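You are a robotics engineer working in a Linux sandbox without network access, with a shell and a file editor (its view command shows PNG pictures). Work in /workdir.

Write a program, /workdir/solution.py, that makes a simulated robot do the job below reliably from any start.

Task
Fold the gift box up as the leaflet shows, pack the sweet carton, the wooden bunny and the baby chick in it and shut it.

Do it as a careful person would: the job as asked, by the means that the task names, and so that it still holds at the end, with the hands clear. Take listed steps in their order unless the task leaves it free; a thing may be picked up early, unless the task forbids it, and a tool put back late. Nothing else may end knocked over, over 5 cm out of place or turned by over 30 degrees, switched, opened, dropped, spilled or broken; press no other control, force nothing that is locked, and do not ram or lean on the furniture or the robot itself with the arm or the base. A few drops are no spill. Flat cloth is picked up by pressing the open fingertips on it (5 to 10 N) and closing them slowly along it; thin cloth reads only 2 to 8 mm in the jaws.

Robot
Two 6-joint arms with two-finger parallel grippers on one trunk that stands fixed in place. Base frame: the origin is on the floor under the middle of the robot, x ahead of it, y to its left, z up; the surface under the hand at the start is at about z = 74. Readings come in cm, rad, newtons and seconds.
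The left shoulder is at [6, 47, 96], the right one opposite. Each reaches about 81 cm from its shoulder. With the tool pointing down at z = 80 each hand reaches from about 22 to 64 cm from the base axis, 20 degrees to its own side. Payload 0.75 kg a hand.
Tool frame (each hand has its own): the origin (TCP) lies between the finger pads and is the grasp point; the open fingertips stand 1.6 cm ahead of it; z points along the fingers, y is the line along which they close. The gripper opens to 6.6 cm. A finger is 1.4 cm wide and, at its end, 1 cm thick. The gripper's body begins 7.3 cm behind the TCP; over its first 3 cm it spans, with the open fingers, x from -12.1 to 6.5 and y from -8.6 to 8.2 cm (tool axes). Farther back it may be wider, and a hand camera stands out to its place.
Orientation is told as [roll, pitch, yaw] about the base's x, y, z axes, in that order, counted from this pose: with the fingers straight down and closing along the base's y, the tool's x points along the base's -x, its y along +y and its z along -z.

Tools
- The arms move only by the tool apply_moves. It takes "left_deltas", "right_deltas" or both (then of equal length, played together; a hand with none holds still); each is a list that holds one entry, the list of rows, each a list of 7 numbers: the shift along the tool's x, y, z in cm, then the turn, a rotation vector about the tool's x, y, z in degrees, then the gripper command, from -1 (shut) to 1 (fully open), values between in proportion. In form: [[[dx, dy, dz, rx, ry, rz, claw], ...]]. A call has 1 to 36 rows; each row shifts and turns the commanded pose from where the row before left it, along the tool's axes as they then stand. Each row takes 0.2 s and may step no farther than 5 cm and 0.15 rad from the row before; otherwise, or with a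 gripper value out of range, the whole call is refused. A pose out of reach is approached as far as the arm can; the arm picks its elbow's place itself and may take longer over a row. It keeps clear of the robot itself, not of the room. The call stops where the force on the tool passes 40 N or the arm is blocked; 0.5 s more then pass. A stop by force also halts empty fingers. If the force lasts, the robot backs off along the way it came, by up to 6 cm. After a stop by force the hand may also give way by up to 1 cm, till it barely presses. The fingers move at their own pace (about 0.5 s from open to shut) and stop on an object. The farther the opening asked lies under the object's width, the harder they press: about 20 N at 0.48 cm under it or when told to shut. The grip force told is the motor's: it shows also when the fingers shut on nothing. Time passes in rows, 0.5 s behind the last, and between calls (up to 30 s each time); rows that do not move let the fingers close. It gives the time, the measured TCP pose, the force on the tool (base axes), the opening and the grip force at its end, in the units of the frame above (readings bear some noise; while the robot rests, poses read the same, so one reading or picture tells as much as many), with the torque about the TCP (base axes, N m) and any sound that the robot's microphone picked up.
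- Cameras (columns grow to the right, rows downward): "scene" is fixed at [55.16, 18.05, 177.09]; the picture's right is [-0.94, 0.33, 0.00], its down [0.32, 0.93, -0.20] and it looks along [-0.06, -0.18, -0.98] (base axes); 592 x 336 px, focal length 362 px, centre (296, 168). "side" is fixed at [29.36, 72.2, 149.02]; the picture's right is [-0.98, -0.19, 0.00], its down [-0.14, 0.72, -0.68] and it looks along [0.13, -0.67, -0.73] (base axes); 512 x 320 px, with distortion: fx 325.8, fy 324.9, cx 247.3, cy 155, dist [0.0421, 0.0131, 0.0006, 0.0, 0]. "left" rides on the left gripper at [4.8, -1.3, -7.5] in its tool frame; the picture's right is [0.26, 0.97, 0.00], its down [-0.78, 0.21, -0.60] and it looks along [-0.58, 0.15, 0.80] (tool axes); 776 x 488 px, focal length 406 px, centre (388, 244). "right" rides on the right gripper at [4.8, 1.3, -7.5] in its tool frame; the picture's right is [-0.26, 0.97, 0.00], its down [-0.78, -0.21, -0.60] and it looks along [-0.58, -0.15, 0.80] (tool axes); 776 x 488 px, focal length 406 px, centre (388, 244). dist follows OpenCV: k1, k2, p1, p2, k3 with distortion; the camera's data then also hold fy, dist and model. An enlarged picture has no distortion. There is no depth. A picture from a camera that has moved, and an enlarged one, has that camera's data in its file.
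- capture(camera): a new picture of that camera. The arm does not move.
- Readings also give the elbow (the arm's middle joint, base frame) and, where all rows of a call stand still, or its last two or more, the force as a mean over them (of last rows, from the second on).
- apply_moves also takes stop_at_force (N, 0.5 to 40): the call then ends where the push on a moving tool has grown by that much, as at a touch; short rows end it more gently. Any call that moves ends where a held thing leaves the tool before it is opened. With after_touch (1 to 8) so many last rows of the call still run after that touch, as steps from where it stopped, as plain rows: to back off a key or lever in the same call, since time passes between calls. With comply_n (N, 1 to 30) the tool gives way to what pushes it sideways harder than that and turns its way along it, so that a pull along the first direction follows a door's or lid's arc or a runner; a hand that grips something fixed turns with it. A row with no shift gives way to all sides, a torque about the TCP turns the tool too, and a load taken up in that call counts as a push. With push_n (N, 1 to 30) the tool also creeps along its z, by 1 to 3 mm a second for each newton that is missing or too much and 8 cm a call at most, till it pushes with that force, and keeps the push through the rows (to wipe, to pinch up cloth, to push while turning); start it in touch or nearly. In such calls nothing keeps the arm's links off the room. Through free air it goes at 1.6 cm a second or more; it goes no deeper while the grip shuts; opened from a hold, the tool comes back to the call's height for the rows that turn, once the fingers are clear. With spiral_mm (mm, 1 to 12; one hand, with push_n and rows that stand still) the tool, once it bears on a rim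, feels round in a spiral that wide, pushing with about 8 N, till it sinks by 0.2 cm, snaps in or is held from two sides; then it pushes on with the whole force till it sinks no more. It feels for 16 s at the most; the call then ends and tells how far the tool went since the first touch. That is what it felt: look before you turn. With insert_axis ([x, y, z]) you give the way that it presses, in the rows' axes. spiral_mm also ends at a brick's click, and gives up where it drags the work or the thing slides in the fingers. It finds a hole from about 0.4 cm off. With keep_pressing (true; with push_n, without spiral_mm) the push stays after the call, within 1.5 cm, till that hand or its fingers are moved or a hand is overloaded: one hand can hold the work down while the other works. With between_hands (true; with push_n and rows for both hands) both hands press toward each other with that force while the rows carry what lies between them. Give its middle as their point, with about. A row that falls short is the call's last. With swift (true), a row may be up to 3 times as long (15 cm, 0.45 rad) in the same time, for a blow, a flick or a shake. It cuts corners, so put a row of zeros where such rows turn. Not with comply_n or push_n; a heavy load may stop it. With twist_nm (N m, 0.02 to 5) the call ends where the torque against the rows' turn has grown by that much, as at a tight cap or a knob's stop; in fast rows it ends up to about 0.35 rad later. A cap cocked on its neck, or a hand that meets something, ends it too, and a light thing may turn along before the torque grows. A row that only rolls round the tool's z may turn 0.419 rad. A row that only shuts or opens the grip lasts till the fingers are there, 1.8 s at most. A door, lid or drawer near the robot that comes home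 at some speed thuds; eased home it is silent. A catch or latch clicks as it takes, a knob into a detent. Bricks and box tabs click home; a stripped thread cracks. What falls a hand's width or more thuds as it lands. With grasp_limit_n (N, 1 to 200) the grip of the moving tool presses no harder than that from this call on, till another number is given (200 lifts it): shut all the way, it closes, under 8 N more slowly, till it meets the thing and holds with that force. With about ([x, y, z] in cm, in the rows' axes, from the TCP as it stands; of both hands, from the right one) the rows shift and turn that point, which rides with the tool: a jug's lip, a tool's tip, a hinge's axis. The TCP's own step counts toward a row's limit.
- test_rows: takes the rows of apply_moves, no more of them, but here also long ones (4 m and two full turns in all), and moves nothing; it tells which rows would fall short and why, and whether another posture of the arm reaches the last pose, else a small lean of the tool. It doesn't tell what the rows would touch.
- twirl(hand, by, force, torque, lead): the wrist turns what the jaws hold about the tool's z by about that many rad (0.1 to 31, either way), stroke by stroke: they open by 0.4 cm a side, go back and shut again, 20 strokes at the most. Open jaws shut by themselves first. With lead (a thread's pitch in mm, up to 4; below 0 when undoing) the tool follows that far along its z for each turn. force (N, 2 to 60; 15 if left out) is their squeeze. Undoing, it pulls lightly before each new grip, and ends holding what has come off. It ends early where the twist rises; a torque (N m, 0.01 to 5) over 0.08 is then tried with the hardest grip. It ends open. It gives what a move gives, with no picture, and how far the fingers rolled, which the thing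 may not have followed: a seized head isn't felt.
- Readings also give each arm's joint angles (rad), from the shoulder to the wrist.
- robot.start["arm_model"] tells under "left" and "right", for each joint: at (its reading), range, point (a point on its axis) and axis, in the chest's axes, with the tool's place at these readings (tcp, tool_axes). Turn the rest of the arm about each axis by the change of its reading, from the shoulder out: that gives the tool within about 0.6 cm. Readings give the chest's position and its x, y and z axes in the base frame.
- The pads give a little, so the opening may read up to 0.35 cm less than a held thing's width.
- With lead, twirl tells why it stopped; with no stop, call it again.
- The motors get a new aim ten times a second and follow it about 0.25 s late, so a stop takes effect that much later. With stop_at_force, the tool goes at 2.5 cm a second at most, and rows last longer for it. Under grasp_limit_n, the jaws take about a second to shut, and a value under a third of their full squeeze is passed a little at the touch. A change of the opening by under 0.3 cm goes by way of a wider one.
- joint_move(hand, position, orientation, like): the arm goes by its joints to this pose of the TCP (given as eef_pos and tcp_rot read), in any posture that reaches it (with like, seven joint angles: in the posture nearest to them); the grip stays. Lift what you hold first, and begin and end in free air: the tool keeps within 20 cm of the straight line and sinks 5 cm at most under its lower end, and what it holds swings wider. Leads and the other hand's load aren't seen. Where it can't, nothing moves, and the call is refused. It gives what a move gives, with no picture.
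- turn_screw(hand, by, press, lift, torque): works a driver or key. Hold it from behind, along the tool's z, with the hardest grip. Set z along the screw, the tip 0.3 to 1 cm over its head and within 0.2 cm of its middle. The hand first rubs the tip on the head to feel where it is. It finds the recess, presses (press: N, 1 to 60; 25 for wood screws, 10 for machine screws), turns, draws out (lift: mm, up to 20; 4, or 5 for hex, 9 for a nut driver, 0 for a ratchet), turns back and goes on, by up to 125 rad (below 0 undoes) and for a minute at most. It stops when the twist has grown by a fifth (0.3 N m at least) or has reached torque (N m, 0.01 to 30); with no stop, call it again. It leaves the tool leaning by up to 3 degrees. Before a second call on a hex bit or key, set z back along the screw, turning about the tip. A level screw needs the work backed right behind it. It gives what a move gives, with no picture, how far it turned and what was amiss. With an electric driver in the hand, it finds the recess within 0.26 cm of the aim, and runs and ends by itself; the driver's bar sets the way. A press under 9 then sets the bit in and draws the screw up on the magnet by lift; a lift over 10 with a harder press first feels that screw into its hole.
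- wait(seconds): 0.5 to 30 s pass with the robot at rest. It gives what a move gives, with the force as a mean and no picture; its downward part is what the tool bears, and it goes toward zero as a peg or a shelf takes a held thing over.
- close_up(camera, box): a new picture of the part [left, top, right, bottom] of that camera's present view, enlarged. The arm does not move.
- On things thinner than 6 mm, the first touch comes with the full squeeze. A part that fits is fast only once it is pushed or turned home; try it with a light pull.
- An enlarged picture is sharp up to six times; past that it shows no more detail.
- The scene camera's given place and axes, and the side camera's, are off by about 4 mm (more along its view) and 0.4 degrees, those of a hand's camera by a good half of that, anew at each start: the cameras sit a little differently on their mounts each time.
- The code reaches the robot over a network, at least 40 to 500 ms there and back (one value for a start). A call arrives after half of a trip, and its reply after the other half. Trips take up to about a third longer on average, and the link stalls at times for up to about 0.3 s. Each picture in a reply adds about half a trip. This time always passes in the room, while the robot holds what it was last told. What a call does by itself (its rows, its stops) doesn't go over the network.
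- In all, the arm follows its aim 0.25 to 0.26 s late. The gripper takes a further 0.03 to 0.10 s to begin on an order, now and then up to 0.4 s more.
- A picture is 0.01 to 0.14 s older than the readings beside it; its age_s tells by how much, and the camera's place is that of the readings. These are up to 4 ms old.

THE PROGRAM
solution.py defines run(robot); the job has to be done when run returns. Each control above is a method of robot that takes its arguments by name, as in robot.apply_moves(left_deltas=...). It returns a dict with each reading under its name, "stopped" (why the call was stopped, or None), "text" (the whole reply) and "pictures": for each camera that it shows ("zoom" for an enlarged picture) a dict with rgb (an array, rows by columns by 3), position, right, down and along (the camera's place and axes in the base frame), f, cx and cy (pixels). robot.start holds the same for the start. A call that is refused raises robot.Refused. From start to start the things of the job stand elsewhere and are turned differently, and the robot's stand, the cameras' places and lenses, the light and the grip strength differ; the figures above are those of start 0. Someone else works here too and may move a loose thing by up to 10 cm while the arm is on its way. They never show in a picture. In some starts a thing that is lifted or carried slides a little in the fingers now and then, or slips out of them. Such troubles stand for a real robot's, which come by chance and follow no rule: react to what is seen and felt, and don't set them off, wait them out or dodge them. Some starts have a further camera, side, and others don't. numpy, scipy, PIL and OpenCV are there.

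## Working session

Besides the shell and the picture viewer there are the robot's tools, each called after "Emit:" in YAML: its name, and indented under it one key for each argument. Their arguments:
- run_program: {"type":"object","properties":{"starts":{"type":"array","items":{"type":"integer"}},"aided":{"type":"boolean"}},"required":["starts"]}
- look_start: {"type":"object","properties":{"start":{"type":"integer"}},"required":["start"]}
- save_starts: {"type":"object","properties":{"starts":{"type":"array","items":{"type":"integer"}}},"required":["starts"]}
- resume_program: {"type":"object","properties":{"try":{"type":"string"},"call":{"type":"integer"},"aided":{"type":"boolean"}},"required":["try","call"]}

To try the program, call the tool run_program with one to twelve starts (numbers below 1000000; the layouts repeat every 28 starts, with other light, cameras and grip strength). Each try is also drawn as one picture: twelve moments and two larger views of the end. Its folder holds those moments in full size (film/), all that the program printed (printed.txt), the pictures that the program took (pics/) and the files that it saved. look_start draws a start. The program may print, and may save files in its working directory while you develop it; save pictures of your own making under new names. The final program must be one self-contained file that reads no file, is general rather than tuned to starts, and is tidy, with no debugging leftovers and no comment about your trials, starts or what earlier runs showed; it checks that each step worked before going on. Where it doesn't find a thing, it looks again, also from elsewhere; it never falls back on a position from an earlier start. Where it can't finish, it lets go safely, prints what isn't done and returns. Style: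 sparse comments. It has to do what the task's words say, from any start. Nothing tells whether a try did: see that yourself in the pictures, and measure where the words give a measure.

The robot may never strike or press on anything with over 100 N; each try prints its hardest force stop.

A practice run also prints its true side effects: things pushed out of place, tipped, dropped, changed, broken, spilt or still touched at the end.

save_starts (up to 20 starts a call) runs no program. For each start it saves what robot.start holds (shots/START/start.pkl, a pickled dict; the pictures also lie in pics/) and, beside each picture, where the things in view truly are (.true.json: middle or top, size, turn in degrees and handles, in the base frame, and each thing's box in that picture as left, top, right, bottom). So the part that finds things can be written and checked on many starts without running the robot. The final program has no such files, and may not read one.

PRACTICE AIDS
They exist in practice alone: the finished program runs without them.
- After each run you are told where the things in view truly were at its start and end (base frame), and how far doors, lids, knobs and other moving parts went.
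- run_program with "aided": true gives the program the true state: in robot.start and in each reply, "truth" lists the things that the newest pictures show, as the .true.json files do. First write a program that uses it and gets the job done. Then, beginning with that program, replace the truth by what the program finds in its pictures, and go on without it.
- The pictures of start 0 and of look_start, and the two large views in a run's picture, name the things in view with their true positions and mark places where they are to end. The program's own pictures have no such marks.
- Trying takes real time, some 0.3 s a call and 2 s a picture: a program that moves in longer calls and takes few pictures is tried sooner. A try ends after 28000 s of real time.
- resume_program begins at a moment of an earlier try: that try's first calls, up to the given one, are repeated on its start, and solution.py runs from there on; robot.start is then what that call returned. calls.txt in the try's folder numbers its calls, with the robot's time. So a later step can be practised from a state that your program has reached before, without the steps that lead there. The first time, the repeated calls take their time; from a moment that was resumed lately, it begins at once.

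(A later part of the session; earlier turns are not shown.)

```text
truly, at the start (base frame, cm): gift box middle [33.1, 17.9, 74.1], turned -100.0 degrees; sweet carton middle [49.7, -19.6, 75.5], turned -123.0 degrees; gift box inside top [33.5, 17.9, 74.2], turned -100.0 degrees; wooden bunny middle [42.6, -15.5, 75.3], turned 147.0 degrees; baby chick middle [36.1, -10.8, 76.1], turned -123.0 degrees; gift box right outer wall middle [30.9, 6.0, 74.1], turned to -0.0 degrees (shut 90.0, open 0.0); gift box right wall top middle [30.3, 2.9, 74.1], turned to 0.0 degrees (shut 90.0, open 0.0); gift box right back ear middle [39.2, 5.4, 74.1], turned to 0.0 degrees (shut 90.0, open 0.0); gift box right front ear middle [23.1, 8.4, 74.1], turned to -0.0 degrees (shut 90.0, open 0.0); gift box back wall middle [41.4, 16.4, 74.1], turned to -0.0 degrees (shut 90.0, open 0.0); gift box front wall middle [25.0, 19.5, 74.1], turned to 0.0 degrees (shut 90.0, open 0.0); gift box right inner wall middle [29.8, -0.3, 74.1], turned to 0.0 degrees (shut 90.0, open 0.0); gift box right lid wing middle [47.7, 4.6, 74.1], turned to 0.0 degrees (shut 90.0, open 0.0); gift box lid middle [49.5, 14.9, 74.1], turned to -0.0 degrees (shut 90.0, open 0.0); gift box left outer wall middle [35.3, 29.8, 74.1], turned to -0.0 degrees (shut 90.0, open 0.0); gift tray middle [43.0, -15.3, 74.5], turned -123.0 degrees
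truly, at the end (base frame, cm): gift box middle [32.5, 7.8, 74.1], turned -68.0 degrees; sweet carton middle [35.6, 2.5, 75.3], turned -158.0 degrees; gift box inside top [32.8, 7.9, 74.2], turned -68.0 degrees; wooden bunny middle [32.3, 7.7, 75.1], turned 110.0 degrees; baby chick middle [36.0, -11.6, 76.1], turned -121.0 degrees; gift box right lid wing middle [41.6, 0.1, 85.4], turned to -0.0 degrees (shut 90.0, open 0.0); gift box right wall top middle [35.8, -0.5, 80.1], turned to 88.8 degrees (shut 90.0, open 0.0); gift box right front ear middle [33.0, -1.6, 76.9], turned to 89.5 degrees (shut 90.0, open 0.0); gift box right outer wall middle [35.9, -0.7, 77.1], turned to 89.5 degrees (shut 90.0, open 0.0); gift box right inner wall middle [35.7, -0.2, 77.2], turned to 90.5 degrees (shut 90.0, open 0.0); gift tray middle [43.0, -15.9, 74.5], turned -121.0 degrees; gift box right back ear middle [38.8, 0.8, 77.1], turned to 89.4 degrees (shut 90.0, open 0.0); gift box tuck flap middle [37.2, 9.7, 93.2], turned to -0.7 degrees (shut 90.0, open 0.0); gift box front wall middle [27.5, 5.7, 77.1], turned to 89.7 degrees (shut 90.0, open 0.0); gift box lid middle [37.6, 9.9, 85.3], turned to 8.6 degrees (shut 90.0, open 0.0); gift box back wall middle [37.7, 9.9, 77.1], turned to 84.8 degrees (shut 90.0, open 0.0)
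truly, parts that move: gift box right outer wall turns from 90 (shut) to 0 (open) degrees: -0 at the start, -0.2 to 91.1 on the way, 89.5 at the end; gift box right wall top turns from 90 (shut) to 0 (open) degrees: 0 at the start, -0.5 to 100.4 on the way, 88.8 at the end; gift box right back ear turns from 90 (shut) to 0 (open) degrees: 0 at the start, -6.4 to 149.1 on the way, 89.4 at the end; gift box right front ear turns from 90 (shut) to 0 (open) degrees: -0 at the start, -0 to 149.6 on the way, 89.5 at the end; gift box back wall turns from 90 (shut) to 0 (open) degrees: -0 at the start, -0 to 91.4 on the way, 84.8 at the end; gift box front wall turns from 90 (shut) to 0 (open) degrees: 0 at the start, 0 to 136.2 on the way, 89.7 at the end; gift box right inner wall turns from 90 (shut) to 0 (open) degrees: 0 at the start, 0 to 107.9 on the way, 90.5 at the end; gift box right lid wing turns from 90 (shut) to 0 (open) degrees: 0 at the start, 0 to 0 on the way, -0 at the end

start 2039: the program ran to its end; ended at 1509 s after 706 calls; force stops 0; side effects: none; picture: runs/081_start2039/film.png
truly, at the start (base frame, cm): gift box middle [37.1, 17.2, 74.1], turned -82.0 degrees; sweet carton middle [29.5, -20.2, 75.5], turned 83.0 degrees; gift box inside top [37.5, 17.3, 74.2], turned -82.0 degrees; wooden bunny middle [37.7, -20.7, 75.3], turned -7.0 degrees; baby chick middle [45.6, -22.1, 76.1], turned 83.0 degrees; gift box front wall middle [28.8, 16.1, 74.1], turned to 0.0 degrees (shut 90.0, open 0.0); gift box right front ear middle [30.5, 5.0, 74.1], turned to -0.0 degrees (shut 90.0, open 0.0); gift box right outer wall middle [38.8, 5.3, 74.1], turned to -0.0 degrees (shut 90.0, open 0.0); gift box right wall top middle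 [39.2, 2.1, 74.1], turned to 0.0 degrees (shut 90.0, open 0.0); gift box back wall middle [45.4, 18.4, 74.1], turned to -0.0 degrees (shut 90.0, open 0.0); gift box right back ear middle [46.7, 7.3, 74.1], turned to 0.0 degrees (shut 90.0, open 0.0); gift box left front ear middle [27.4, 27.2, 74.1], turned to -0.0 degrees (shut 90.0, open 0.0); gift box right inner wall middle [39.7, -1.1, 74.1], turned to 0.0 degrees (shut 90.0, open 0.0); gift box left outer wall middle [35.4, 29.2, 74.1], turned to -0.0 degrees (shut 90.0, open 0.0); gift tray middle [37.4, -21.1, 74.5], turned 83.0 degrees; gift box left wall top middle [34.9, 32.4, 74.1], turned to 0.0 degrees (shut 90.0, open 0.0)
truly, at the end (base frame, cm): gift box middle [36.8, 5.7, 74.1], turned -80.0 degrees; sweet carton middle [29.5, -20.2, 75.5], turned 83.0 degrees; gift box inside top [37.2, 5.8, 74.2], turned -80.0 degrees; wooden bunny middle [37.7, -20.7, 75.3], turned -7.0 degrees; baby chick middle [45.6, -22.1, 76.1], turned 83.0 degrees; gift box left lid wing middle [38.8, 15.1, 85.5], turned to 71.7 degrees (shut 90.0, open 0.0); gift box left wall top middle [34.7, 17.5, 79.6], turned to 31.4 degrees (shut 90.0, open 0.0); gift box left inner wall middle [35.2, 14.6, 80.3], turned to 79.3 degrees (shut 90.0, open 0.0); gift box right lid wing middle [44.3, -3.6, 85.5], turned to 0.0 degrees (shut 90.0, open 0.0); gift tray middle [37.4, -21.1, 74.5], turned 83.0 degrees; gift box right wall top middle [38.3, -3.1, 80.1], turned to 87.8 degrees (shut 90.0, open 0.0); gift box left outer wall middle [34.9, 16.1, 76.7], turned to 60.5 degrees (shut 90.0, open 0.0); gift box left back ear middle [38.3, 15.0, 77.0], turned to 87.3 degrees (shut 90.0, open 0.0); gift box tuck flap middle [42.7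, 6.8, 93.2], turned to -0.7 degrees (shut 90.0, open 0.0); gift box left front ear middle [32.2, 13.9, 77.0], turned to 88.5 degrees (shut 90.0, open 0.0); gift box right front ear middle [35.4, -3.6, 77.0], turned to 89.5 degrees (shut 90.0, open 0.0)
truly, parts that move: gift box front wall turns from 90 (shut) to 0 (open) degrees: 0 at the start, 0 to 134 on the way, 89.6 at the end; gift box right front ear turns from 90 (shut) to 0 (open) degrees: -0 at the start, -0 to 148.7 on the way, 89.5 at the end; gift box right outer wall turns from 90 (shut) to 0 (open) degrees: -0 at the start, -0.7 to 90.5 on the way, 89.5 at the end; gift box right wall top turns from 90 (shut) to 0 (open) degrees: 0 at the start, -0.7 to 95 on the way, 87.8 at the end; gift box back wall turns from 90 (shut) to 0 (open) degrees: -0 at the start, -0.1 to 88.7 on the way, 88 at the end; gift box right back ear turns from 90 (shut) to 0 (open) degrees: 0 at the start, -6.4 to 150.4 on the way, 89.5 at the end; gift box left front ear turns from 90 (shut) to 0 (open) degrees: -0 at the start, -0 to 149.5 on the way, 88.5 at the end; gift box right inner wall turns from 90 (shut) to 0 (open) degrees: 0 at the start, -0.1 to 107.9 on the way, 91.5 at the end

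start 2040: the program ran to its end; ended at 1386 s after 611 calls; force stops 0; side effects: none; picture: runs/081_start2040/film.png
truly, at the start (base frame, cm): gift box middle [36.8, 11.9, 74.1], turned -114.0 degrees; sweet carton middle [58.1, -22.1, 75.5], turned -98.0 degrees; gift box inside top [37.1, 11.8, 74.2], turned -114.0 degrees; wooden bunny middle [49.9, -21.4, 75.3], turned 172.0 degrees; baby chick middle [42.0, -19.9, 76.1], turned -98.0 degrees; gift box front wall middle [29.2, 15.3, 74.1], turned to 0.0 degrees (shut 90.0, open 0.0); gift box right front ear middle [24.8, 5.0, 74.1], turned to -0.0 degrees (shut 90.0, open 0.0); gift box right outer wall middle [31.9, 0.9, 74.1], turned to -0.0 degrees (shut 90.0, open 0.0); gift box back wall middle [44.4, 8.6, 74.1], turned to -0.0 degrees (shut 90.0, open 0.0); gift box left front ear middle [33.8, 25.5, 74.1], turned to -0.0 degrees (shut 90.0, open 0.0); gift box left outer wall middle [41.7, 23.0, 74.1], turned to -0.0 degrees (shut 90.0, open 0.0); gift box right wall top middle [30.6, -2.1, 74.1], turned to 0.0 degrees (shut 90.0, open 0.0); gift box right back ear middle [39.7, -1.6, 74.1], turned to 0.0 degrees (shut 90.0, open 0.0); gift box right inner wall middle [29.3, -5.0, 74.1], turned to 0.0 degrees (shut 90.0, open 0.0); gift box left wall top middle [43.0, 26.0, 74.1], turned to 0.0 degrees (shut 90.0, open 0.0); gift box left back ear middle [48.8, 18.9, 74.1], turned to 0.0 degrees (shut 90.0, open 0.0)
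truly, at the end (base frame, cm): gift box middle [34.4, 3.7, 74.1], turned -81.0 degrees; sweet carton middle [35.8, -2.0, 75.3], turned -171.0 degrees; gift box inside top [34.8, 3.8, 74.2], turned -81.0 degrees; wooden bunny middle [34.2, 2.8, 75.1], turned 84.0 degrees; baby chick middle [34.2, 7.5, 75.9], turned 90.0 degrees; gift box left wall top middle [33.0, 12.5, 80.1], turned to 89.9 degrees (shut 90.0, open 0.0); gift box right wall top middle [35.8, -5.0, 80.1], turned to 88.3 degrees (shut 90.0, open 0.0); gift box left outer wall middle [32.9, 12.7, 77.1], turned to 89.5 degrees (shut 90.0, open 0.0); gift box left lid wing middle [33.6, 11.9, 77.6], turned to 90.7 degrees (shut 90.0, open 0.0); gift box left inner wall middle [33.0, 12.2, 77.2], turned to 89.4 degrees (shut 90.0, open 0.0); gift box left back ear middle [36.1, 13.0, 77.1], turned to 89.4 degrees (shut 90.0, open 0.0); gift box right front ear middle [32.9, -5.5, 76.9], turned to 89.5 degrees (shut 90.0, open 0.0); gift box left front ear middle [30.0, 12.0, 76.9], turned to 89.5 degrees (shut 90.0, open 0.0); gift box right outer wall middle [35.9, -5.2, 77.1], turned to 89.5 degrees (shut 90.0, open 0.0); gift box right inner wall middle [35.8, -4.7, 77.2], turned to 91.0 degrees (shut 90.0, open 0.0); gift box right lid wing middle [36.3, -4.2, 77.6], turned to 92.2 degrees (shut 90.0, open 0.0)
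truly, parts that move: gift box front wall turns from 90 (shut) to 0 (open) degrees: 0 at the start, 0 to 142 on the way, 89.8 at the end; gift box right front ear turns from 90 (shut) to 0 (open) degrees: -0 at the start, -4.9 to 148.1 on the way, 89.5 at the end; gift box right outer wall turns from 90 (shut) to 0 (open) degrees: -0 at the start, -0.1 to 90.5 on the way, 89.5 at the end; gift box back wall turns from 90 (shut) to 0 (open) degrees: -0 at the start, -0 to 91.6 on the way, 85.5 at the end; gift box left front ear turns from 90 (shut) to 0 (open) degrees: -0 at the start, -4.9 to 148 on the way, 89.5 at the end; gift box left outer wall turns from 90 (shut) to 0 (open) degrees: -0 at the start, -0.1 to 90.4 on the way, 89.5 at the end; gift box right wall top turns from 90 (shut) to 0 (open) degrees: 0 at the start, -0.5 to 93.5 on the way, 88.3 at the end; gift box right back ear turns from 90 (shut) to 0 (open) degrees: 0 at the start, -6.4 to 150 on the way, 89.4 at the end
```

```bash
cd /workdir; for s in 2019 2029 2037 2039; do echo "== $s"; cut -c1-260 runs/081_start$s/log.txt | tail -22; done
```

```text
== 2019
402 958s cpu60 35m roll the left side in: l0.5 -> Ba91 LFE90 LBE90 LO90 LT88 LI92 {1 pics bu(-1.5 -37.6|-0.1 -37.5 t0) }
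421 1018s cpu63 37m pack the carton: r0.3 l-19.2 aim [0.2 0.2 0. ] -> box(37.7 2.2 11) {2 pics ca(0.3 -3.7|0.3 -3.6 t0) bu(-2.3 -37.3|-0.9 -37.2 t0) }
441 1064s cpu66 38m pack the bunny: r0.4 l-34.9 aim [0.2 0.2 0. ] ->  {2 pics ca(0.6 -5.5|0.6 -5.5 t0) bu(1.0 0.1|-0.7 0.0 t0) }
459 1111s cpu69 39m pack the chick: r0.1 l-50.1 aim [0.4 0.  0. ] ->  {1 pics ch(0.0 3.7|0.4 3.7 t0) ca(0.6 -5.5|0.6 -5.5 t0) bu(1.0 -1.7|-0.7 -1.2 t0) }
481 1162s cpu75 39m fold the left wing: l+0.9 ->  l1.0 -> LW90
501 1207s cpu77 41m fold the right wing: r+1.5 -> Tu-2 r1.5 -> RW92 box(37.4 2.0 10)
520 1255s cpu78 42m fold the tuck: r+0.8 ->  r2.1 -> Tu57
542 1301s cpu80 44m shut the lid: r1.4 -> Li56 Tu49 box(37.0 1.7 11)
560 1339s cpu81 45m shut the lid: r1.4 -> Ba90 RW95 box(37.2 1.4 13)
575 1370s cpu82 46m shut the lid: r1.4 -> box(37.4 1.2 15)
590 1401s cpu83 46m shut the lid: r1.4 -> box(37.8 0.9 18)
605 1432s cpu83 47m shut the lid: r1.4 -> Tu52 LW92 box(38.3 0.6 22)
620 1462s cpu84 48m shut the lid: r1.4 -> Tu55 box(38.7 0.3 27)
635 1493s cpu85 49m shut the lid: r1.4 -> Ba92 LW90 box(39.1 -0.0 30)
650 1524s cpu86 50m shut the lid: r1.4 -> Tu52 box(39.5 -0.4 35)
665 1556s cpu87 51m shut the lid: r1.4 -> Tu57 box(39.9 -0.6 37)
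680 1587s cpu88 51m shut the lid: r1.4 -> Li54 RW96 box(40.5 -0.9 45)
695 1618s cpu89 52m shut the lid: r1.4 -> Fr92 Tu59 box(40.8 -0.9 47)
710 1649s cpu90 53m shut the lid: r1.4 -> Li56 Tu52 box(41.3 -1.0 51)
725 1680s cpu91 54m shut the lid:
END could not shut the lid
725 1680s cpu91
== 2029
264 594s cpu45 23m fold the right front ear: r0.9 -> RFE87
274 631s cpu47 24m square the back wall: r0.5 -> Ba87 RO2 RI1
286 664s cpu48 25m lift the right side: r1.9 -> RT5 RI25
299 689s cpu49 26m raise the right side: r1.6 -> RO37 RT17 RI35
309 713s cpu50 27m crease the right side: r1.1 -> RO50 RT44 RI45
324 749s cpu51 28m roll the right side in: r0.5 -> Fr89 RFE90 RBE90 RO90 RT88 RI92
341 790s cpu55 30m move the box for the rest: l2.7 -> Tu-2 box(32.5 5.1 11)
353 826s cpu56 30m lift the left side: l+1.1 -> box(32.8 5.2 12) l1.1 -> 
376 864s cpu58 32m lift the left side: l1.1 -> 
394 894s cpu59 33m lift the left side: l1.1 -> 
412 924s cpu60 34m lift the left side: l1.1 -> 
429 953s cpu61 35m lift the left side: l1.1 -> LT-3
447 983s cpu62 36m lift the left side: l1.1 -> 
463 1012s cpu63 37m lift the left side: l1.1 -> LFE84
477 1038s cpu64 38m lift the left side: l1.1 -> LT-2
492 1066s cpu66 39m lift the left side: l1.1 -> 
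510 1097s cpu67 40m lift the left side: l1.1 -> 
528 1126s cpu68 41m lift the left side: l1.1 -> 
543 1154s cpu69 42m lift the left side: l1.1 -> 
561 1184s cpu70 43m lift the left side:
END could not lift the left side
561 1184s cpu70
== 2037
292 744s cpu61 27m raise the right side: r1.4 -> RO45 RT12 RI31
302 769s cpu62 27m crease the right side: r0.7 -> Li3 Tu0 RW-2 RO51 RT42 RI41
319 813s cpu64 29m roll the right side in: r0.1 r+0.1 -> Ba83 LBE83 RT32 RI37 r0.1 FAILED the side wall does not go between the fingers -> Fr82 Li6 LFE90 LBE87 LI2 RW0 RO49 RT29 RI42
348 882s cpu76 31m crease the right side: r+0.7 -> Fr90 Ba81 Tu-2 LBE85 LW-2 box(32.1 14.8 -16) r0.7 -> Fr92 LFE88 RO52 RT41 RI30
374 939s cpu80 33m crease the right side: r0.7 -> Ba85 LW-0
390 981s cpu82 35m roll the right side in: r0.1 [STOP 400 stopped in row 3 (right hand): the held thing left the tool; the comma] -> Fr89 LO2 RT45 RI54 box(32.5 15.1 -16)
412 1032s cpu86 37m roll the right side in: r-0.1 r+-0.1 -> Ba81 box(32.8 14.8 -16) r-0.0 [STOP 433 stopped in row 3 (right hand): the held thing left the tool; the comma] -> Li10 LFE86 LW2 RI62
445 1107s cpu96 39m roll the right side in: r-0.1 r+-0.1 -> Li7 box(33.2 14.7 -17) r-0.0 -> Li11 RFE90 RW2 RO90 RT88 RI92
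473 1173s cpu106 41m move the box for the rest: l2.7 -> Ba84 Li7 LT-2 RW0 box(32.2 8.0 4)
485 1211s cpu106 41m lift the left side: l+1.9 -> LFE89 l2.0 -> LFE90 LW-0 LT4 LI24
511 1257s cpu108 43m raise the left side: l0.4 -> Li6 LO41 LT14 LI30
521 1284s cpu110 44m crease the left side: l0.9 -> Tu0 LFE94 LO51 LT44 LI46
539 1327s cpu111 45m roll the left side in: l0.3 [SHORT 541 ["left hand out of reach, approached as far as the arm can: row 12 (row 12: the arm would meet the robot's body; short by 1.8 cm and 0.122 rad)"] ] FAILED the left hand fell short [SHORT 542 ["left ha
553 1362s cpu117 47m roll the left side in: l+0.5 ->  l0.6 -> LT55 LI53
581 1425s cpu125 49m roll the left side in: l0.6 [SHORT 593 ["left hand out of reach, approached as far as the arm can: row 5 (row 5: the arm would meet the robot's body; short by 0.3 cm and 0.0 rad)"] ] FAILED the left hand fell short -> Ba86 LBE91 LO88 LT92 
604 1485s cpu131 50m click the left side home: l+1.1 -> LFE97 box(33.1 8.8 6) l1.1 -> LT86
624 1530s cpu133 51m click the left side home: l1.3 -> LT88 {1 pics bu(7.9 -25.3|6.8 -26.6 t0) }
633 1572s cpu134 52m move the box for the rest: l2.7 -> LFE95 box(33.2 8.0 20) {1 pics bu(1.8 -25.6|0.4 -26.5 t0) }
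647 1601s cpu135 53m pack the carton: r0.4 l-16.8 aim [-0.1 -0.2  0. ] -> Li8 LT87 box(33.3 7.4 21) {7 pics ca(0.9 -3.8|0.7 -3.5 t0) bu(1.4 -25.0|0.0 -25.9 t0) }
668 1678s cpu139 55m pack the bunny: r0.6 aim [ 0.1 -0.   0. ] -> 
END real time is up
695 1730s cpu142
== 2039
325 707s cpu51 25m lift the right side: r1.8 -> RO3 RT3 RI20 box(39.0 12.4 -4)
338 731s cpu52 26m raise the right side: r1.9 -> LBE84 RO44 RT11 RI30
348 753s cpu53 26m crease the right side: r0.9 -> RO50 RT45 RI42
364 789s cpu54 28m roll the right side in: r0.4 -> RO90 RT88 RI92
383 831s cpu58 29m move the box for the rest: l2.7 -> LBE86 box(35.1 4.0 8)
395 867s cpu59 30m lift the left side: l+1.9 ->  l1.9 -> LT2 LI21
422 907s cpu61 31m raise the left side: l1.1 -> Li-4 LW56 LO64 LT7 LI92 box(35.4 4.0 8)
432 929s cpu62 32m roll the left side in: l0.3 [STOP 439 stopped in row 3 (left hand): the held thing left the tool; the comman] -> Ba85 Li-2 LO59
449 970s cpu67 34m roll the left side in: l0.3 -> LO57 LT12 LI89
468 1012s cpu72 35m roll the left side in: l0.3 [SHORT 470 ["left hand out of reach, approached as far as the arm can: row 19 (row 19: the arm would meet the robot's body; short by 1.1 cm and 0.122 rad)"] ] FAILED the left hand fell short [SHORT 471 ["left han
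482 1034s cpu78 36m roll the left side in: l+-0.1 -> box(35.7 4.0 8) l-0.1 -> LO53 LT48 LI57
511 1090s cpu87 38m roll the left side in: l0.5 [SHORT 513 ["left hand out of reach, approached as far as the arm can: row 19 (row 19: the arm would meet the robot's body; short by 0.8 cm and 0.122 rad)"] ] FAILED the left hand fell short -> LFE90 LT45 LI63
523 1117s cpu92 39m roll the left side in: l+-0.0 -> box(36.1 4.2 8) l0.1 -> Li-1 LW63 LO61 LT9 LI94
551 1171s cpu99 41m roll the left side in: l0.5 [SHORT 562 ["left hand out of reach, approached as far as the arm can: row 4 (row 4: the arm would meet the robot's body; short by 0.5 cm and 0.0 rad)"] ] FAILED the left hand fell short -> LBE84 LO56 LI101
573 1224s cpu105 42m roll the left side in: l+0.2 -> LT6 box(36.3 4.6 9) l0.3 [SHORT 594 ["left hand out of reach, approached as far as the arm can: row 5 (row 5: the arm would meet the robot's body; short by 0.3 cm and 0.0 rad)"] ] FAILED the left hand fell s
605 1291s cpu114 45m roll the left side in: l+-0.2 -> box(36.3 5.0 9) l-0.0 -> LW70 LO61 LI95
633 1345s cpu122 47m roll the left side in: l0.3 [SHORT 645 ["left hand out of reach, approached as far as the arm can: row 3 (row 3: the arm would meet the robot's body; short by 0.3 cm and 0.0 rad)"] ] FAILED the left hand fell short [SHORT 646 ["left hand o
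656 1399s cpu128 48m roll the left side in: l+-0.4 -> Ba89 LT13 box(36.5 5.3 10) l-0.2 -> LW71 LO62 LT15 LI91
684 1454s cpu137 50m roll the left side in: l0.2 [SHORT 695 ["left hand out of reach, approached as far as the arm can: row 3 (row 3: the arm would meet the robot's body; short by 0.3 cm and 0.0 rad)"] ] FAILED the left hand fell short [SHORT 696 ["left hand o
706 1507s cpu143 51m roll the left side in:
END could not roll the left side in
706 1507s cpu143
```

```bash
cd /workdir && for s in 2016 2018 2020 2021 2028 2031 2032 2040; do echo "== $s"; grep -n "" runs/081_start$s/log.txt | cut -d: -f2- | awk '/pack the carton/{f=1} f' | cut -c1-210 | head -12; done
```

```text
== 2016
509 1187s cpu77 41m pack the carton: r0.4 l-7.4 aim [ 0.1 -0.1  0. ] -> box(36.2 3.0 9) {2 pics ca(0.7 -3.5|0.5 -3.3 t0) }
533 1239s cpu81 42m pack the bunny: r0.9 aim [ 0.1 -0.1  0. ] ->  {2 pics bu(1.3 0.2|-0.3 0.4 t0) ca(0.9 -5.6|0.6 -5.4 t0) }
557 1294s cpu83 43m pack the chick: r0.1 l-17.0 aim [ 0.4 -0.2  0. ] ->  {1 pics bu(1.2 -1.4|-0.6 -0.9 t0) ch(0.7 3.7|0.5 4.0 t0) ca(0.9 -5.6|0.6 -5.5 t0) }
580 1355s cpu87 44m fold the left wing: l+1.0 ->  l1.0 -> LW90
600 1399s cpu89 46m fold the right wing: r+1.4 ->  r1.4 -> RW94
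619 1448s cpu91 48m fold the tuck: r+0.9 ->  r2.1 -> Li6 Tu57
641 1493s cpu93 49m shut the lid: r1.2 -> Li92 Tu92 RW92 box(35.3 2.6 10) !q0.83@659 Tu 92.1/83.4 
DONE
661 1541s cpu94
== 2018
435 1134s cpu65 38m pack the carton: r0.4 l-20.7 aim [0.1 0.  0. ] -> box(37.8 2.0 10) {2 pics ca(0.5 -3.7|0.4 -3.7 t0) bu(-7.0 -28.5|-6.8 -29.9 t0) }
457 1185s cpu69 39m pack the bunny: r1.0 aim [ 0.3 -0.   0. ] -> box(37.9 1.4 10) {2 pics ca(0.6 -5.2|0.5 -5.1 t0) bu(1.4 0.7|-0.1 0.7 t0) }
477 1240s cpu71 40m pack the chick: r0.1 l-23.6 aim [ 0.2 -0.3  0. ] -> box(37.8 1.7 9) {1 pics ca(0.5 -5.2|0.5 -5.2 t0) bu(1.3 -0.4|-0.2 -0.4 t0) ch(0.3 4.2|0.6 4.1 t0) }
496 1291s cpu75 41m fold the left wing: l+0.8 ->  l0.8 -> LW88
516 1339s cpu77 43m fold the right wing: r+1.5 ->  r1.4 -> RW93
535 1392s cpu79 44m fold the tuck: r+0.9 ->  r1.9 -> Li7 Tu56
557 1442s cpu81 45m shut the lid: r1.2 -> Li94 Tu82 box(36.9 1.4 8)
DONE
577 1494s cpu82
== 2020
399 1025s cpu59 34m pack the carton: r0.4 l-34.8 aim [ 0.  -0.1  0. ] -> box(35.0 4.3 7) {7 pics ca(0.5 -3.8|0.4 -3.7 t0) }
423 1102s cpu63 36m pack the bunny: r0.9 aim [ 0.1 -0.1  0. ] ->  {8 pics bu(1.6 -0.1|-0.3 -0.1 t0) ca(0.5 -6.4|0.5 -6.3 t0) }
450 1182s cpu66 37m pack the chick: r0.4 l-3.6 aim [-0.1 -0.2  0. ] -> Li7 {8 pics bu(1.7 -2.3|-0.1 -1.6 t0) ch(0.5 3.6|0.6 4.2 t0) ca(0.5 -6.5|0.4 -6.2 t0) }
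481 1268s cpu73 39m fold the left wing: l+0.9 ->  l0.8 -> Tu3 LW92
508 1313s cpu74 40m fold the right wing: r+1.5 -> box(35.4 4.3 6) r1.5 -> Tu4 RW92
527 1364s cpu76 42m fold the tuck: r+0.8 ->  r2.0 -> Tu56
549 1412s cpu77 43m shut the lid: r1.1 -> Li77 Tu98 box(34.7 4.0 3)
565 1442s cpu78 44m shut the lid: r1.3 -> RW89
575 1460s cpu79 44m shut the lid: r1.3 -> box(34.3 3.6 3)
585 1479s cpu80 45m shut the lid: r1.3 -> 
595 1497s cpu81 45m shut the lid: r1.3 -> Ba85 Li79 RW87 box(34.0 3.3 2)
605 1515s cpu82 45m shut the lid: r1.3 -> 
== 2021
435 1098s cpu61 37m pack the carton: r0.4 l-15.8 aim [-0.2 -0.   0. ] -> box(36.6 1.2 10) {2 pics ca(0.8 -3.4|0.7 -3.5 t0) }
457 1147s cpu65 38m pack the bunny: r0.6 aim [-0.4 -0.1  0. ] -> box(37.1 -1.6 12) -> Fr88 box(37.2 -1.9 12) {10 pics bu(0.2 3.0|1.5 2.7 t0) ca(-0.1 -0.9|0.5 -1.7 t90) }
482 1233s cpu70 39m pack the chick: r-0.0 l-40.1 aim [-0.2 -0.1  0. ] -> box(37.2 -1.4 10) {9 pics ch(2.4 6.1|2.8 6.9 t127) bu(0.2 2.6|1.6 2.3 t0) ca(-0.2 -1.3|0.5 -2.0 t90) }
508 1312s cpu76 41m fold the left wing: l+1.3 ->  l1.3 -> LW91 RW-2
537 1366s cpu77 42m fold the right wing: r+1.4 -> RW-0 r1.5 -> RW94 box(36.8 -1.5 10)
556 1418s cpu79 44m fold the tuck: r+0.9 ->  r2.1 -> Tu57
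578 1467s cpu81 45m shut the lid: r1.6 -> Ba90 Li90 Tu91 box(36.0 -2.1 9)
DONE
598 1518s cpu82
== 2028
422 1013s cpu61 35m pack the carton: r0.1 l-18.7 aim [0.2 0.2 0. ] -> box(36.4 2.9 11) {2 pics ca(0.2 -3.4|0.2 -3.5 t0) bu(13.7 -28.3|13.9 -26.9 t0) }
447 1067s cpu64 36m pack the bunny: r0.3 l-25.6 aim [0.3 0.1 0. ] -> box(37.0 2.3 10) {2 pics ca(0.2 -3.6|0.2 -3.5 t0) bu(-0.5 1.3|1.0 1.4 t0) }
467 1121s cpu68 38m pack the chick: r0.0 l-31.6 aim [0.4 0.2 0. ] -> box(36.9 2.7 9) {1 pics ch(0.2 4.0|0.5 4.2 t0) ca(0.2 -3.8|0.2 -3.8 t0) bu(-0.4 0.7|1.3 0.7 t0) }
487 1171s cpu73 38m fold the left wing: l+1.1 -> box(36.6 3.0 10) !q0.81@498 y 3.0/2.7  l0.9 -> LW89
507 1216s cpu75 40m fold the right wing: r+1.5 -> box(36.6 2.7 9) r1.5 -> RW92
526 1263s cpu76 41m fold the tuck: r+1.0 -> LW87 box(36.4 2.4 9) r2.1 -> Fr92 Tu54
548 1308s cpu78 42m shut the lid: r1.4 -> Ba90 Li56 Tu42 RW90 box(36.0 2.2 10)
566 1346s cpu79 43m shut the lid: r1.4 -> RW92 box(36.2 1.9 10)
581 1377s cpu80 44m shut the lid: r1.4 -> Tu45 box(36.2 1.8 13)
596 1408s cpu81 45m shut the lid: r1.4 -> Tu42 box(36.4 1.6 11)
611 1439s cpu82 46m shut the lid: r1.4 -> Tu44 RW89 box(36.4 1.2 17)
626 1470s cpu83 47m shut the lid: r1.4 -> Tu47 box(36.5 1.0 18)
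== 2031
474 1049s cpu70 37m pack the carton: r-1.0 l-0.1 aim [ 0.2 -0.   0. ] -> LBE93 LO88 {2 pics bu(16.7 -15.6|18.1 -15.9 t0) ca(0.7 -3.5|0.7 -3.4 t0) }
500 1098s cpu74 37m pack the bunny: r0.0 l-3.4 aim [-0.4  0.1  0. ] [STOP 509 stopped in row 13 (right hand): the held thing left the tool; the comm] FAILED the bunny is not in the fingers -> LFE90 LBE89 LO86 {
517 1136s cpu79 38m pack the bunny: r0.5 l-3.3 aim [-0.1 -0.   0. ] -> LO89 {2 pics bu(0.3 0.1|1.7 0.1 t0) ca(1.2 -5.5|1.2 -5.5 t0) }
540 1185s cpu83 39m pack the chick: r0.1 l-8.7 aim [ 0.3 -0.1  0. ] ->  {1 pics ch(0.4 3.7|0.4 3.6 t0) bu(0.5 -1.8|1.7 -1.4 t0) ca(1.2 -5.6|1.2 -5.5 t0) }
559 1233s cpu88 40m fold the left wing: l+1.4 -> LO86 l1.4 -> LW92
579 1274s cpu89 41m fold the right wing: r+1.4 -> LO88 r1.4 -> RW91
598 1321s cpu91 43m fold the tuck: r+1.3 ->  r2.1 -> Tu56
622 1365s cpu93 44m shut the lid: r1.3 -> Ba87 Li97 Tu96 box(31.9 5.4 11) !q0.90@640 Tu 95.9/85.0 
DONE
642 1410s cpu95
== 2032
443 1147s cpu66 39m pack the carton: r0.2 l-41.4 aim [ 0.1 -0.3  0. ] -> box(38.2 2.1 10) {7 pics ca(0.7 -3.5|0.5 -3.4 t0) }
468 1224s cpu69 41m pack the bunny: r0.3 l-49.0 aim [ 0.1 -0.3  0. ] -> box(39.0 1.3 8) {8 pics bu(-0.7 1.4|1.0 1.7 t0) ca(0.5 -3.8|0.4 -3.4 t0) }
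495 1301s cpu73 42m pack the chick: r0.1 l-56.7 aim [ 0.2 -0.5  0. ] -> box(39.0 1.8 7) {7 pics ch(0.1 4.4|0.6 4.0 t0) bu(-0.6 0.6|1.0 0.6 t0) ca(0.7 -3.9|0.4 -3.7 t0) }
520 1376s cpu77 44m fold the left wing: l+1.4 ->  l1.4 -> Tu2 LW93 box(39.1 2.2 8)
546 1422s cpu79 45m fold the right wing: r+1.5 -> box(39.1 1.8 7) r1.5 -> RW92 box(38.9 1.6 7)
565 1475s cpu80 47m fold the tuck: r+0.9 ->  r2.0 -> Tu56
587 1524s cpu82 49m shut the lid: r1.5 -> Li56 Tu50 box(38.3 1.3 7)
605 1565s cpu84 50m shut the lid: r1.7 -> box(38.5 1.1 8)
620 1599s cpu85 50m shut the lid: r1.6 -> 
635 1633s cpu86 51m shut the lid: r1.2 -> box(38.7 0.6 7)
650 1667s cpu87 52m shut the lid: r1.2 -> Tu48 RW94 box(39.1 0.3 10)
665 1702s cpu87 53m shut the lid: r1.2 -> Tu50 RW98 box(39.2 -0.2 14)
== 2040
439 998s cpu68 35m pack the carton: r0.4 l-27.9 aim [ 0.1 -0.   0. ] -> box(35.3 3.9 10) {7 pics bu(11.0 -25.9|10.6 -27.3 t0) ca(0.3 -3.7|0.2 -3.6 t0) }
465 1068s cpu72 36m pack the bunny: r0.9 aim [0.1 0.1 0. ] ->  {8 pics bu(1.1 0.3|-0.5 0.3 t0) ca(0.4 -6.0|0.2 -5.8 t0) }
494 1138s cpu74 38m pack the chick: r0.1 l-4.7 aim [-0.2 -0.2  0. ] ->  {8 pics bu(1.0 -1.3|-0.6 -0.9 t0) ch(-0.0 3.6|0.2 3.8 t0) ca(0.3 -5.9|0.2 -5.8 t0) }
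523 1208s cpu81 39m fold the left wing: l+1.1 ->  l0.9 -> LW92
550 1250s cpu83 40m fold the right wing: r+1.5 -> Tu2 r1.5 -> RW93
569 1297s cpu84 42m fold the tuck: r+1.2 ->  r2.1 -> Li8 Tu55
591 1340s cpu86 43m shut the lid: r1.2 -> Ba85 Li95 Tu97 box(34.7 3.8 10) !q0.82@609 Tu 96.6/82.3 
DONE
611 1385s cpu87
```

```bash
cd /workdir && for s in 2019 2028 2032 2020 2016 2018 2040 2031 2021; do echo "== $s"; awk '/fold the tuck/{f=1} f' runs/081_start$s/verbose.txt | awk '/shut the lid/{n++} n==1' | cut -c1-170 | head -16; done
```

```text
== 2019
542 1301s cpu80 44m shut the lid:
   chose right 1.4 [  0.  25.   0. -12. -90.] []
   544 r travel Tu54
   545 r 3.9 -0.0 18.46 e -0.1 -0.0 0.1 f 6 6 1 g4.5  
   546 r 1.1 -0.1 16.38 e 0.2 -0.1 0.2 f 4 5 0 g4.5 Li22 Tu67 
   547 r -0.3 -0.0 14.07 e 0.1 -0.0 0.3 f 3 4 1 g4.5 Li32 Tu90 
   548 r -1.6 0.4 11.61 e -0.0 0.4 0.6 f 2 3 2 g4.5 Li40 Tu103 
   549 r -2.3 0.3 9.89 e -0.2 0.3 0.4 f 1 5 1 g4.5 Li54 
   550 r -2.4 0.4 9.10 e 0.1 0.4 1.1 f -3 -3 11 g4.6 Li60 
   551 r -3.8 0.0 7.65 e 0.2 0.0 0.4 f 4 4 0 g6.5 Li72 Tu68 
   552 r -4.2 -0.0 6.16 e 0.0 -0.0 0.3 f 0 -0 4 g6.4 Li86 Tu57 
   553 r -4.2 -0.1 5.93 e -0.0 -0.1 0.1 f 0 1 7 g6.5 Tu45 
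   555 r -4.2 0.2 10.83 e -0.0 0.2 0.0 f 0 0 -2 g6.4 Li60 Tu53 box(37.2 1.8 11) carton(0.5 -5.5 1.2 -180 t0) bunny(-0.7 -1.2 1.0 71 t0) chick(0.4 3.8 1.8 81 t0) 
   556 r travel Li55
 -> Li56 Tu49 box(37.0 1.7 11)

== 2028
548 1308s cpu78 42m shut the lid:
   chose right 1.4 [  0.  25.   0. -12. -90.] []
   550 r travel Tu53
   551 r 3.5 0.1 18.34 e -0.1 0.1 -0.0 f 6 7 0 g4.5  
   552 r 0.6 -0.0 16.25 e 0.0 -0.0 0.2 f 4 6 0 g4.5 Li24 Tu64 
   553 r -0.5 -0.0 14.19 e -0.0 -0.0 0.5 f 3 3 1 g4.5 Li32 Tu85 
   554 r -1.9 0.3 11.42 e -0.4 0.3 0.4 f 1 4 1 g4.5 Li43 Tu98 
   555 r -2.4 0.4 10.03 e -0.3 0.4 0.6 f 2 2 1 g4.5 Li53 
   556 r -3.0 0.3 8.12 e -0.5 0.3 0.2 f -0 1 4 g4.5 Li70 Tu90 
   557 r -4.0 -0.1 7.44 e 0.1 -0.1 0.2 f 4 5 -1 g6.5 Li73 Tu63 box(36.2 2.4 10) carton(0.1 -3.9 1.2 0 t0) bunny(1.2 0.7 1.0 -86 t0) chick(0.5 4.1 1.9 91 t0) 
   558 r -4.3 -0.0 6.04 e -0.0 -0.0 0.2 f 1 0 5 g6.4 Li86 Tu53 LW89 
   559 r -4.3 -0.1 5.90 e -0.0 -0.1 0.1 f -1 -3 10 g6.4 Tu41 
   561 r -4.5 0.1 10.71 e -0.2 0.1 -0.1 f -1 -1 -1 g6.4 Li60 Tu50 
   562 r travel Li55
 -> Ba90 Li56 Tu42 RW90 box(36.0 2.2 10)

== 2032
587 1524s cpu82 49m shut the lid:
   chose right 1.5 [  0.  25.   0. -12. -90.] []
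   589 r travel Tu54
   590 r 3.8 -0.1 18.21 e 0.0 -0.1 -0.1 f 6 6 1 g4.5  
   591 r 1.0 -0.1 16.25 e 0.3 -0.1 0.2 f 6 4 2 g4.5 Li23 Tu67 
   592 r -0.3 -0.1 13.96 e 0.2 -0.1 0.2 f 3 4 1 g4.5 Li33 Tu91 
   593 r -1.7 0.2 11.50 e -0.1 0.2 0.5 f 3 4 2 g4.5 Li42 Tu102 
   594 r -2.4 0.2 9.87 e -0.2 0.2 0.4 f 4 4 1 g4.6 Li55 
   595 r -2.4 0.3 9.12 e 0.1 0.3 1.2 f -2 -3 12 g4.7 Li60 
   596 r -3.8 -0.1 7.48 e 0.3 -0.1 0.2 f 4 5 0 g6.4 Li74 Tu66 
   597 r -4.1 -0.0 6.12 e 0.2 -0.0 0.3 f 1 -1 5 g6.4 Li87 Tu53 
   598 r -4.2 -0.0 5.97 e 0.1 -0.0 0.2 f 0 -0 9 g6.4 Tu44 
   600 r -4.3 -0.0 10.72 e -0.0 -0.0 -0.1 f 0 -0 -2 g6.4 Li60 Tu53 box(38.4 1.3 7) carton(0.7 -3.7 1.2 1 t0) bunny(1.1 0.7 1.0 -90 t0) chick(0.8 4.1 1.8 11 t0) 
   601 r travel Li55
 -> Li56 Tu50 box(38.3 1.3 7)

== 2020
549 1412s cpu77 43m shut the lid:
   chose right 1.1 [  0.  25.   0. -12. -90.] []
   552 r 5.2 0.1 18.72 e -0.1 0.1 0.1 f 5 7 -0 g4.5  
   553 r 2.3 -0.0 16.77 e 0.3 -0.0 0.2 f 5 6 0 g4.5 Li21 Tu68 
   554 r 0.1 0.1 14.15 e 0.1 0.1 0.4 f 4 3 2 g4.5 Li36 Tu89 
   555 r -1.3 0.4 11.72 e -0.2 0.4 0.7 f 3 4 1 g4.5 Li44 Tu103 
   556 r -1.8 0.4 10.38 e -0.1 0.4 0.9 f 0 1 3 g4.5 Li53 Tu104 
   557 r -2.2 0.3 8.43 e -0.2 0.3 0.5 f -1 2 4 g4.5 Li70 
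   558 r -3.2 -0.0 7.76 e 0.4 -0.0 0.5 f 3 5 -1 g6.4 Li72 Tu98 box(35.0 4.2 6) carton(0.4 -6.4 1.2 -181 t0) bunny(-0.0 -1.5 1.0 66 t0) chick(0.7 4.2 1.8 158 t0) 
   559 r -3.2 0.4 7.12 e 0.6 0.4 1.3 f -0 -4 11 g6.4 Li78 Tu96 box(35.1 4.6 6) carton(0.4 -6.5 1.2 -181 t0) bunny(-0.0 -1.6 1.0 66 t0) chick(0.7 4.2 1.8 158 t0) 
   560 r -3.2 0.4 7.07 e 0.6 0.4 1.3 f -2 -4 18 g6.4  
   561 r -3.8 0.0 10.90 e -0.0 0.0 0.1 f -1 0 -2 g6.4 box(34.6 4.1 4) carton(0.6 -6.4 1.2 -181 t0) bunny(0.0 -1.6 1.0 66 t0) chick(0.7 4.2 1.8 158 t0) 
 -> Li77 Tu98 box(34.7 4.0 3)

== 2016
641 1493s cpu93 49m shut the lid:
   chose right 1.2 [  0.  25.   0. -12. -90.] []
   644 r 5.2 0.1 18.70 e -0.0 0.1 0.1 f 7 7 0 g4.5  
   645 r 2.2 -0.0 16.90 e 0.3 -0.0 0.4 f 5 6 1 g4.5 Li21 Tu66 
   646 r 0.2 0.0 14.18 e 0.2 0.0 0.5 f 4 3 2 g4.5 Li36 Tu91 
   647 r -1.1 0.3 11.57 e 0.0 0.3 0.6 f 2 4 2 g4.5 Li44 Tu106 
   648 r -1.9 0.3 9.98 e -0.1 0.3 0.5 f 2 4 2 g4.5 Li56 
   649 r -2.2 0.3 8.21 e -0.0 0.3 0.2 f -0 -1 5 g4.5 Li72 Tu108 
   650 r -3.0 0.0 7.77 e 0.6 0.0 0.5 f 3 4 -1 g6.4 Tu99 box(35.3 2.9 9) carton(0.9 -5.7 1.2 -179 t0) bunny(-0.4 -1.1 1.0 77 t0) chick(0.5 3.9 1.9 -91 t0) 
   651 r -3.4 0.1 6.32 e 0.4 0.1 0.5 f 2 0 3 g6.4 Li88 Tu91 
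   652 r -3.7 -0.2 5.55 e 0.1 -0.2 -0.3 f 1 2 6 g6.4 Li96 Tu83 box(35.0 2.7 10) chick(0.6 3.8 1.8 -91 t0) 
   654 r -3.7 -0.0 10.78 e 0.1 -0.0 -0.0 f -0 -1 -2 g6.4 bunny(-0.4 -1.0 1.0 76 t0) 
 -> Li92 Tu92 RW92 box(35.3 2.6 10) !q0.83@659 Tu 92.1/83.4 
   660 l 7.3 2.3 5.26 e -0.2 -0.1 0.0 f 3 -2 -3 g0.0  

DONE
== 2018
557 1442s cpu81 45m shut the lid:
   chose right 1.2 [  0.  25.   0. -12. -90.] []
   560 r 5.5 0.0 18.75 e 0.0 0.0 0.1 f 7 7 1 g4.5  
   561 r 2.5 -0.1 16.86 e 0.3 -0.1 0.2 f 5 6 0 g4.5 Li23 Tu67 
   562 r 0.2 -0.0 14.18 e 0.1 -0.0 0.5 f 4 4 2 g4.5 Li38 Tu90 
   563 r -1.1 0.2 11.51 e -0.1 0.2 0.5 f 3 4 2 g4.5 Li46 Tu106 
   564 r -1.6 0.2 10.11 e -0.1 0.2 0.7 f 2 3 2 g4.6 Li57 
   565 r -2.0 0.1 8.30 e -0.1 0.1 0.3 f 0 0 3 g4.6 Li72 
   566 r -3.0 -0.0 7.71 e 0.4 -0.0 0.5 f 4 4 1 g6.4 Li75 Tu97 box(37.2 1.6 9) carton(0.5 -5.1 1.2 -1 t0) bunny(-0.2 -0.4 1.0 91 t0) chick(0.7 4.1 1.8 81 t0) 
   567 r -3.4 -0.1 5.98 e 0.3 -0.1 0.2 f 1 0 3 g6.4 Li93 Tu86 
   568 r -3.5 -0.2 5.61 e 0.1 -0.2 -0.2 f 2 1 6 g6.4 Li97 Tu82 
   570 r -3.7 0.0 10.78 e -0.0 0.0 -0.0 f -1 -0 -2 g6.4 box(36.9 1.4 9) carton(0.5 -5.2 1.2 -2 t0) bunny(-0.2 -0.4 1.0 90 t0) 
 -> Li94 Tu82 box(36.9 1.4 8)
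   576 l 7.3 2.2 5.84 e -0.3 -0.1 -0.0 f 4 -3 -2 g0.0  

DONE
== 2040
591 1340s cpu86 43m shut the lid:
   chose right 1.2 [  0.  25.   0. -12. -90.] []
   594 r 5.4 -0.0 18.81 e -0.0 -0.0 0.1 f 7 6 2 g4.5  
   595 r 2.4 -0.2 16.98 e 0.3 -0.2 0.3 f 6 4 1 g4.5 Li22 Tu66 
   596 r 0.2 0.0 14.32 e 0.0 0.0 0.6 f 4 5 2 g4.5 Li37 Tu87 
   597 r -1.1 0.3 11.66 e -0.2 0.3 0.7 f 3 5 1 g4.5 Li45 Tu104 box(35.3 4.2 9) 
   598 r -1.5 0.3 10.26 e -0.0 0.3 0.8 f 2 3 0 g4.5 Li55 Tu107 
   599 r -2.0 0.2 8.43 e -0.1 0.2 0.5 f -1 0 5 g4.6 Li70 
   600 r -3.0 -0.1 7.90 e 0.5 -0.1 0.7 f 4 4 1 g6.4 Tu98 box(34.8 3.9 9) carton(0.5 -5.8 1.2 -180 t0) bunny(-0.4 -1.0 1.0 75 t0) chick(0.4 3.8 1.9 81 t0) 
   601 r -3.4 -0.2 6.07 e 0.2 -0.2 0.3 f 2 1 4 g6.4 Li92 Tu87 
   602 r -3.6 -0.3 5.57 e -0.0 -0.3 -0.2 f 2 1 6 g6.4 Li97 Tu82 
   604 r -3.6 -0.1 10.92 e 0.0 -0.1 0.1 f 0 -1 -3 g6.4  
 -> Ba85 Li95 Tu97 box(34.7 3.8 10) !q0.82@609 Tu 96.6/82.3 
   610 l 7.1 2.0 5.35 e -0.2 -0.2 0.2 f 4 -3 -3 g0.0  

DONE
== 2031
622 1365s cpu93 44m shut the lid:
   chose right 1.3 [  0.  25.   0. -12. -90.] []
   624 r travel Tu54
   625 r 4.7 0.0 18.47 e 0.0 0.0 -0.1 f 4 7 -1 g4.5  
   626 r 1.7 -0.1 16.62 e 0.3 -0.1 0.3 f 5 5 1 g4.5 Li22 Tu65 
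   627 r -0.0 0.1 14.11 e 0.1 0.1 0.4 f 2 4 3 g4.5 Li35 Tu87 box(32.7 5.8 9) 
   628 r -1.5 0.3 11.36 e -0.2 0.3 0.4 f 2 3 0 g4.5 Li45 Tu100 carton(1.1 -5.5 1.2 10 t0) chick(0.4 3.7 1.8 -19 t0) 
   629 r -2.0 0.4 10.15 e -0.2 0.4 0.7 f 0 2 1 g4.5 Li55 bunny(1.7 -1.4 1.0 -70 t0) 
   630 r -2.5 0.4 8.23 e -0.2 0.4 0.3 f 0 2 3 g4.8 Li71 
   631 r -3.2 -0.0 7.68 e 0.6 -0.0 0.5 f 4 3 0 g6.4 box(32.3 5.7 9) carton(1.2 -5.6 1.2 11 t0) bunny(1.8 -1.4 1.0 -70 t0) chick(0.5 3.7 1.8 -19 t0) 
   632 r -3.6 -0.0 6.04 e 0.3 -0.0 0.2 f 0 0 2 g6.4 Li89 Tu90 
   633 r -3.9 -0.2 5.53 e 0.0 -0.2 -0.3 f 2 2 5 g6.4 Li94 Tu85 chick(0.3 3.7 1.8 -19 t0) 
   635 r -3.9 0.1 10.87 e 0.1 0.1 0.0 f 0 0 -2 g6.3 box(32.0 5.4 10) carton(1.1 -5.6 1.2 11 t0) bunny(1.7 -1.3 1.0 -70 t0) 
 -> Ba87 Li97 Tu96 box(31.9 5.4 11) !q0.90@640 Tu 95.9/85.0 
   641 l 7.2 2.2 5.26 e -0.0 -0.0 0.0 f 2 -2 -2 g0.0  

== 2021
578 1467s cpu81 45m shut the lid:
   chose right 1.6 [  0.  25.   0. -12. -90.] []
   581 r 4.4 -0.0 18.36 e -0.1 -0.0 -0.1 f 5 5 0 g4.5  
   582 r 1.4 -0.1 16.32 e 0.1 -0.1 0.1 f 5 4 1 g4.5 Li23 Tu67 
   583 r -0.1 -0.1 13.99 e 0.1 -0.1 0.3 f 3 3 2 g4.5 Li34 Tu90 
   584 r -1.5 0.1 11.39 e -0.2 0.1 0.4 f 2 5 1 g4.5 Li44 Tu102 
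   585 r -2.1 0.1 9.91 e -0.2 0.1 0.4 f 1 2 2 g4.5 Li56 
   586 r -2.4 0.1 8.07 e -0.2 0.1 0.1 f -2 -2 4 g4.5 Li71 
   587 r -3.5 -0.2 7.60 e 0.3 -0.2 0.4 f 4 3 -0 g6.4 Li73 Tu99 box(36.2 -1.7 10) carton(0.5 -2.1 2.1 20 t90) bunny(1.6 2.2 1.0 -97 t0) chick(2.7 6.7 1.3 -29 t127) 
   588 r -3.9 -0.2 5.80 e 0.1 -0.2 -0.0 f 1 1 3 g6.4 Li91 Tu88 
   589 r -4.0 -0.3 5.44 e -0.1 -0.3 -0.4 f 1 1 6 g6.4 Li94 Tu85 
   591 r -4.0 -0.1 10.81 e -0.1 -0.1 -0.0 f 0 -1 -2 g6.4 box(35.9 -2.0 9) chick(2.7 6.8 1.3 -29 t127) 
 -> Ba90 Li90 Tu91 box(36.0 -2.1 9)
   597 l 7.2 2.3 5.70 e -0.3 -0.1 0.0 f 3 -2 -2 g0.0  

DONE
```

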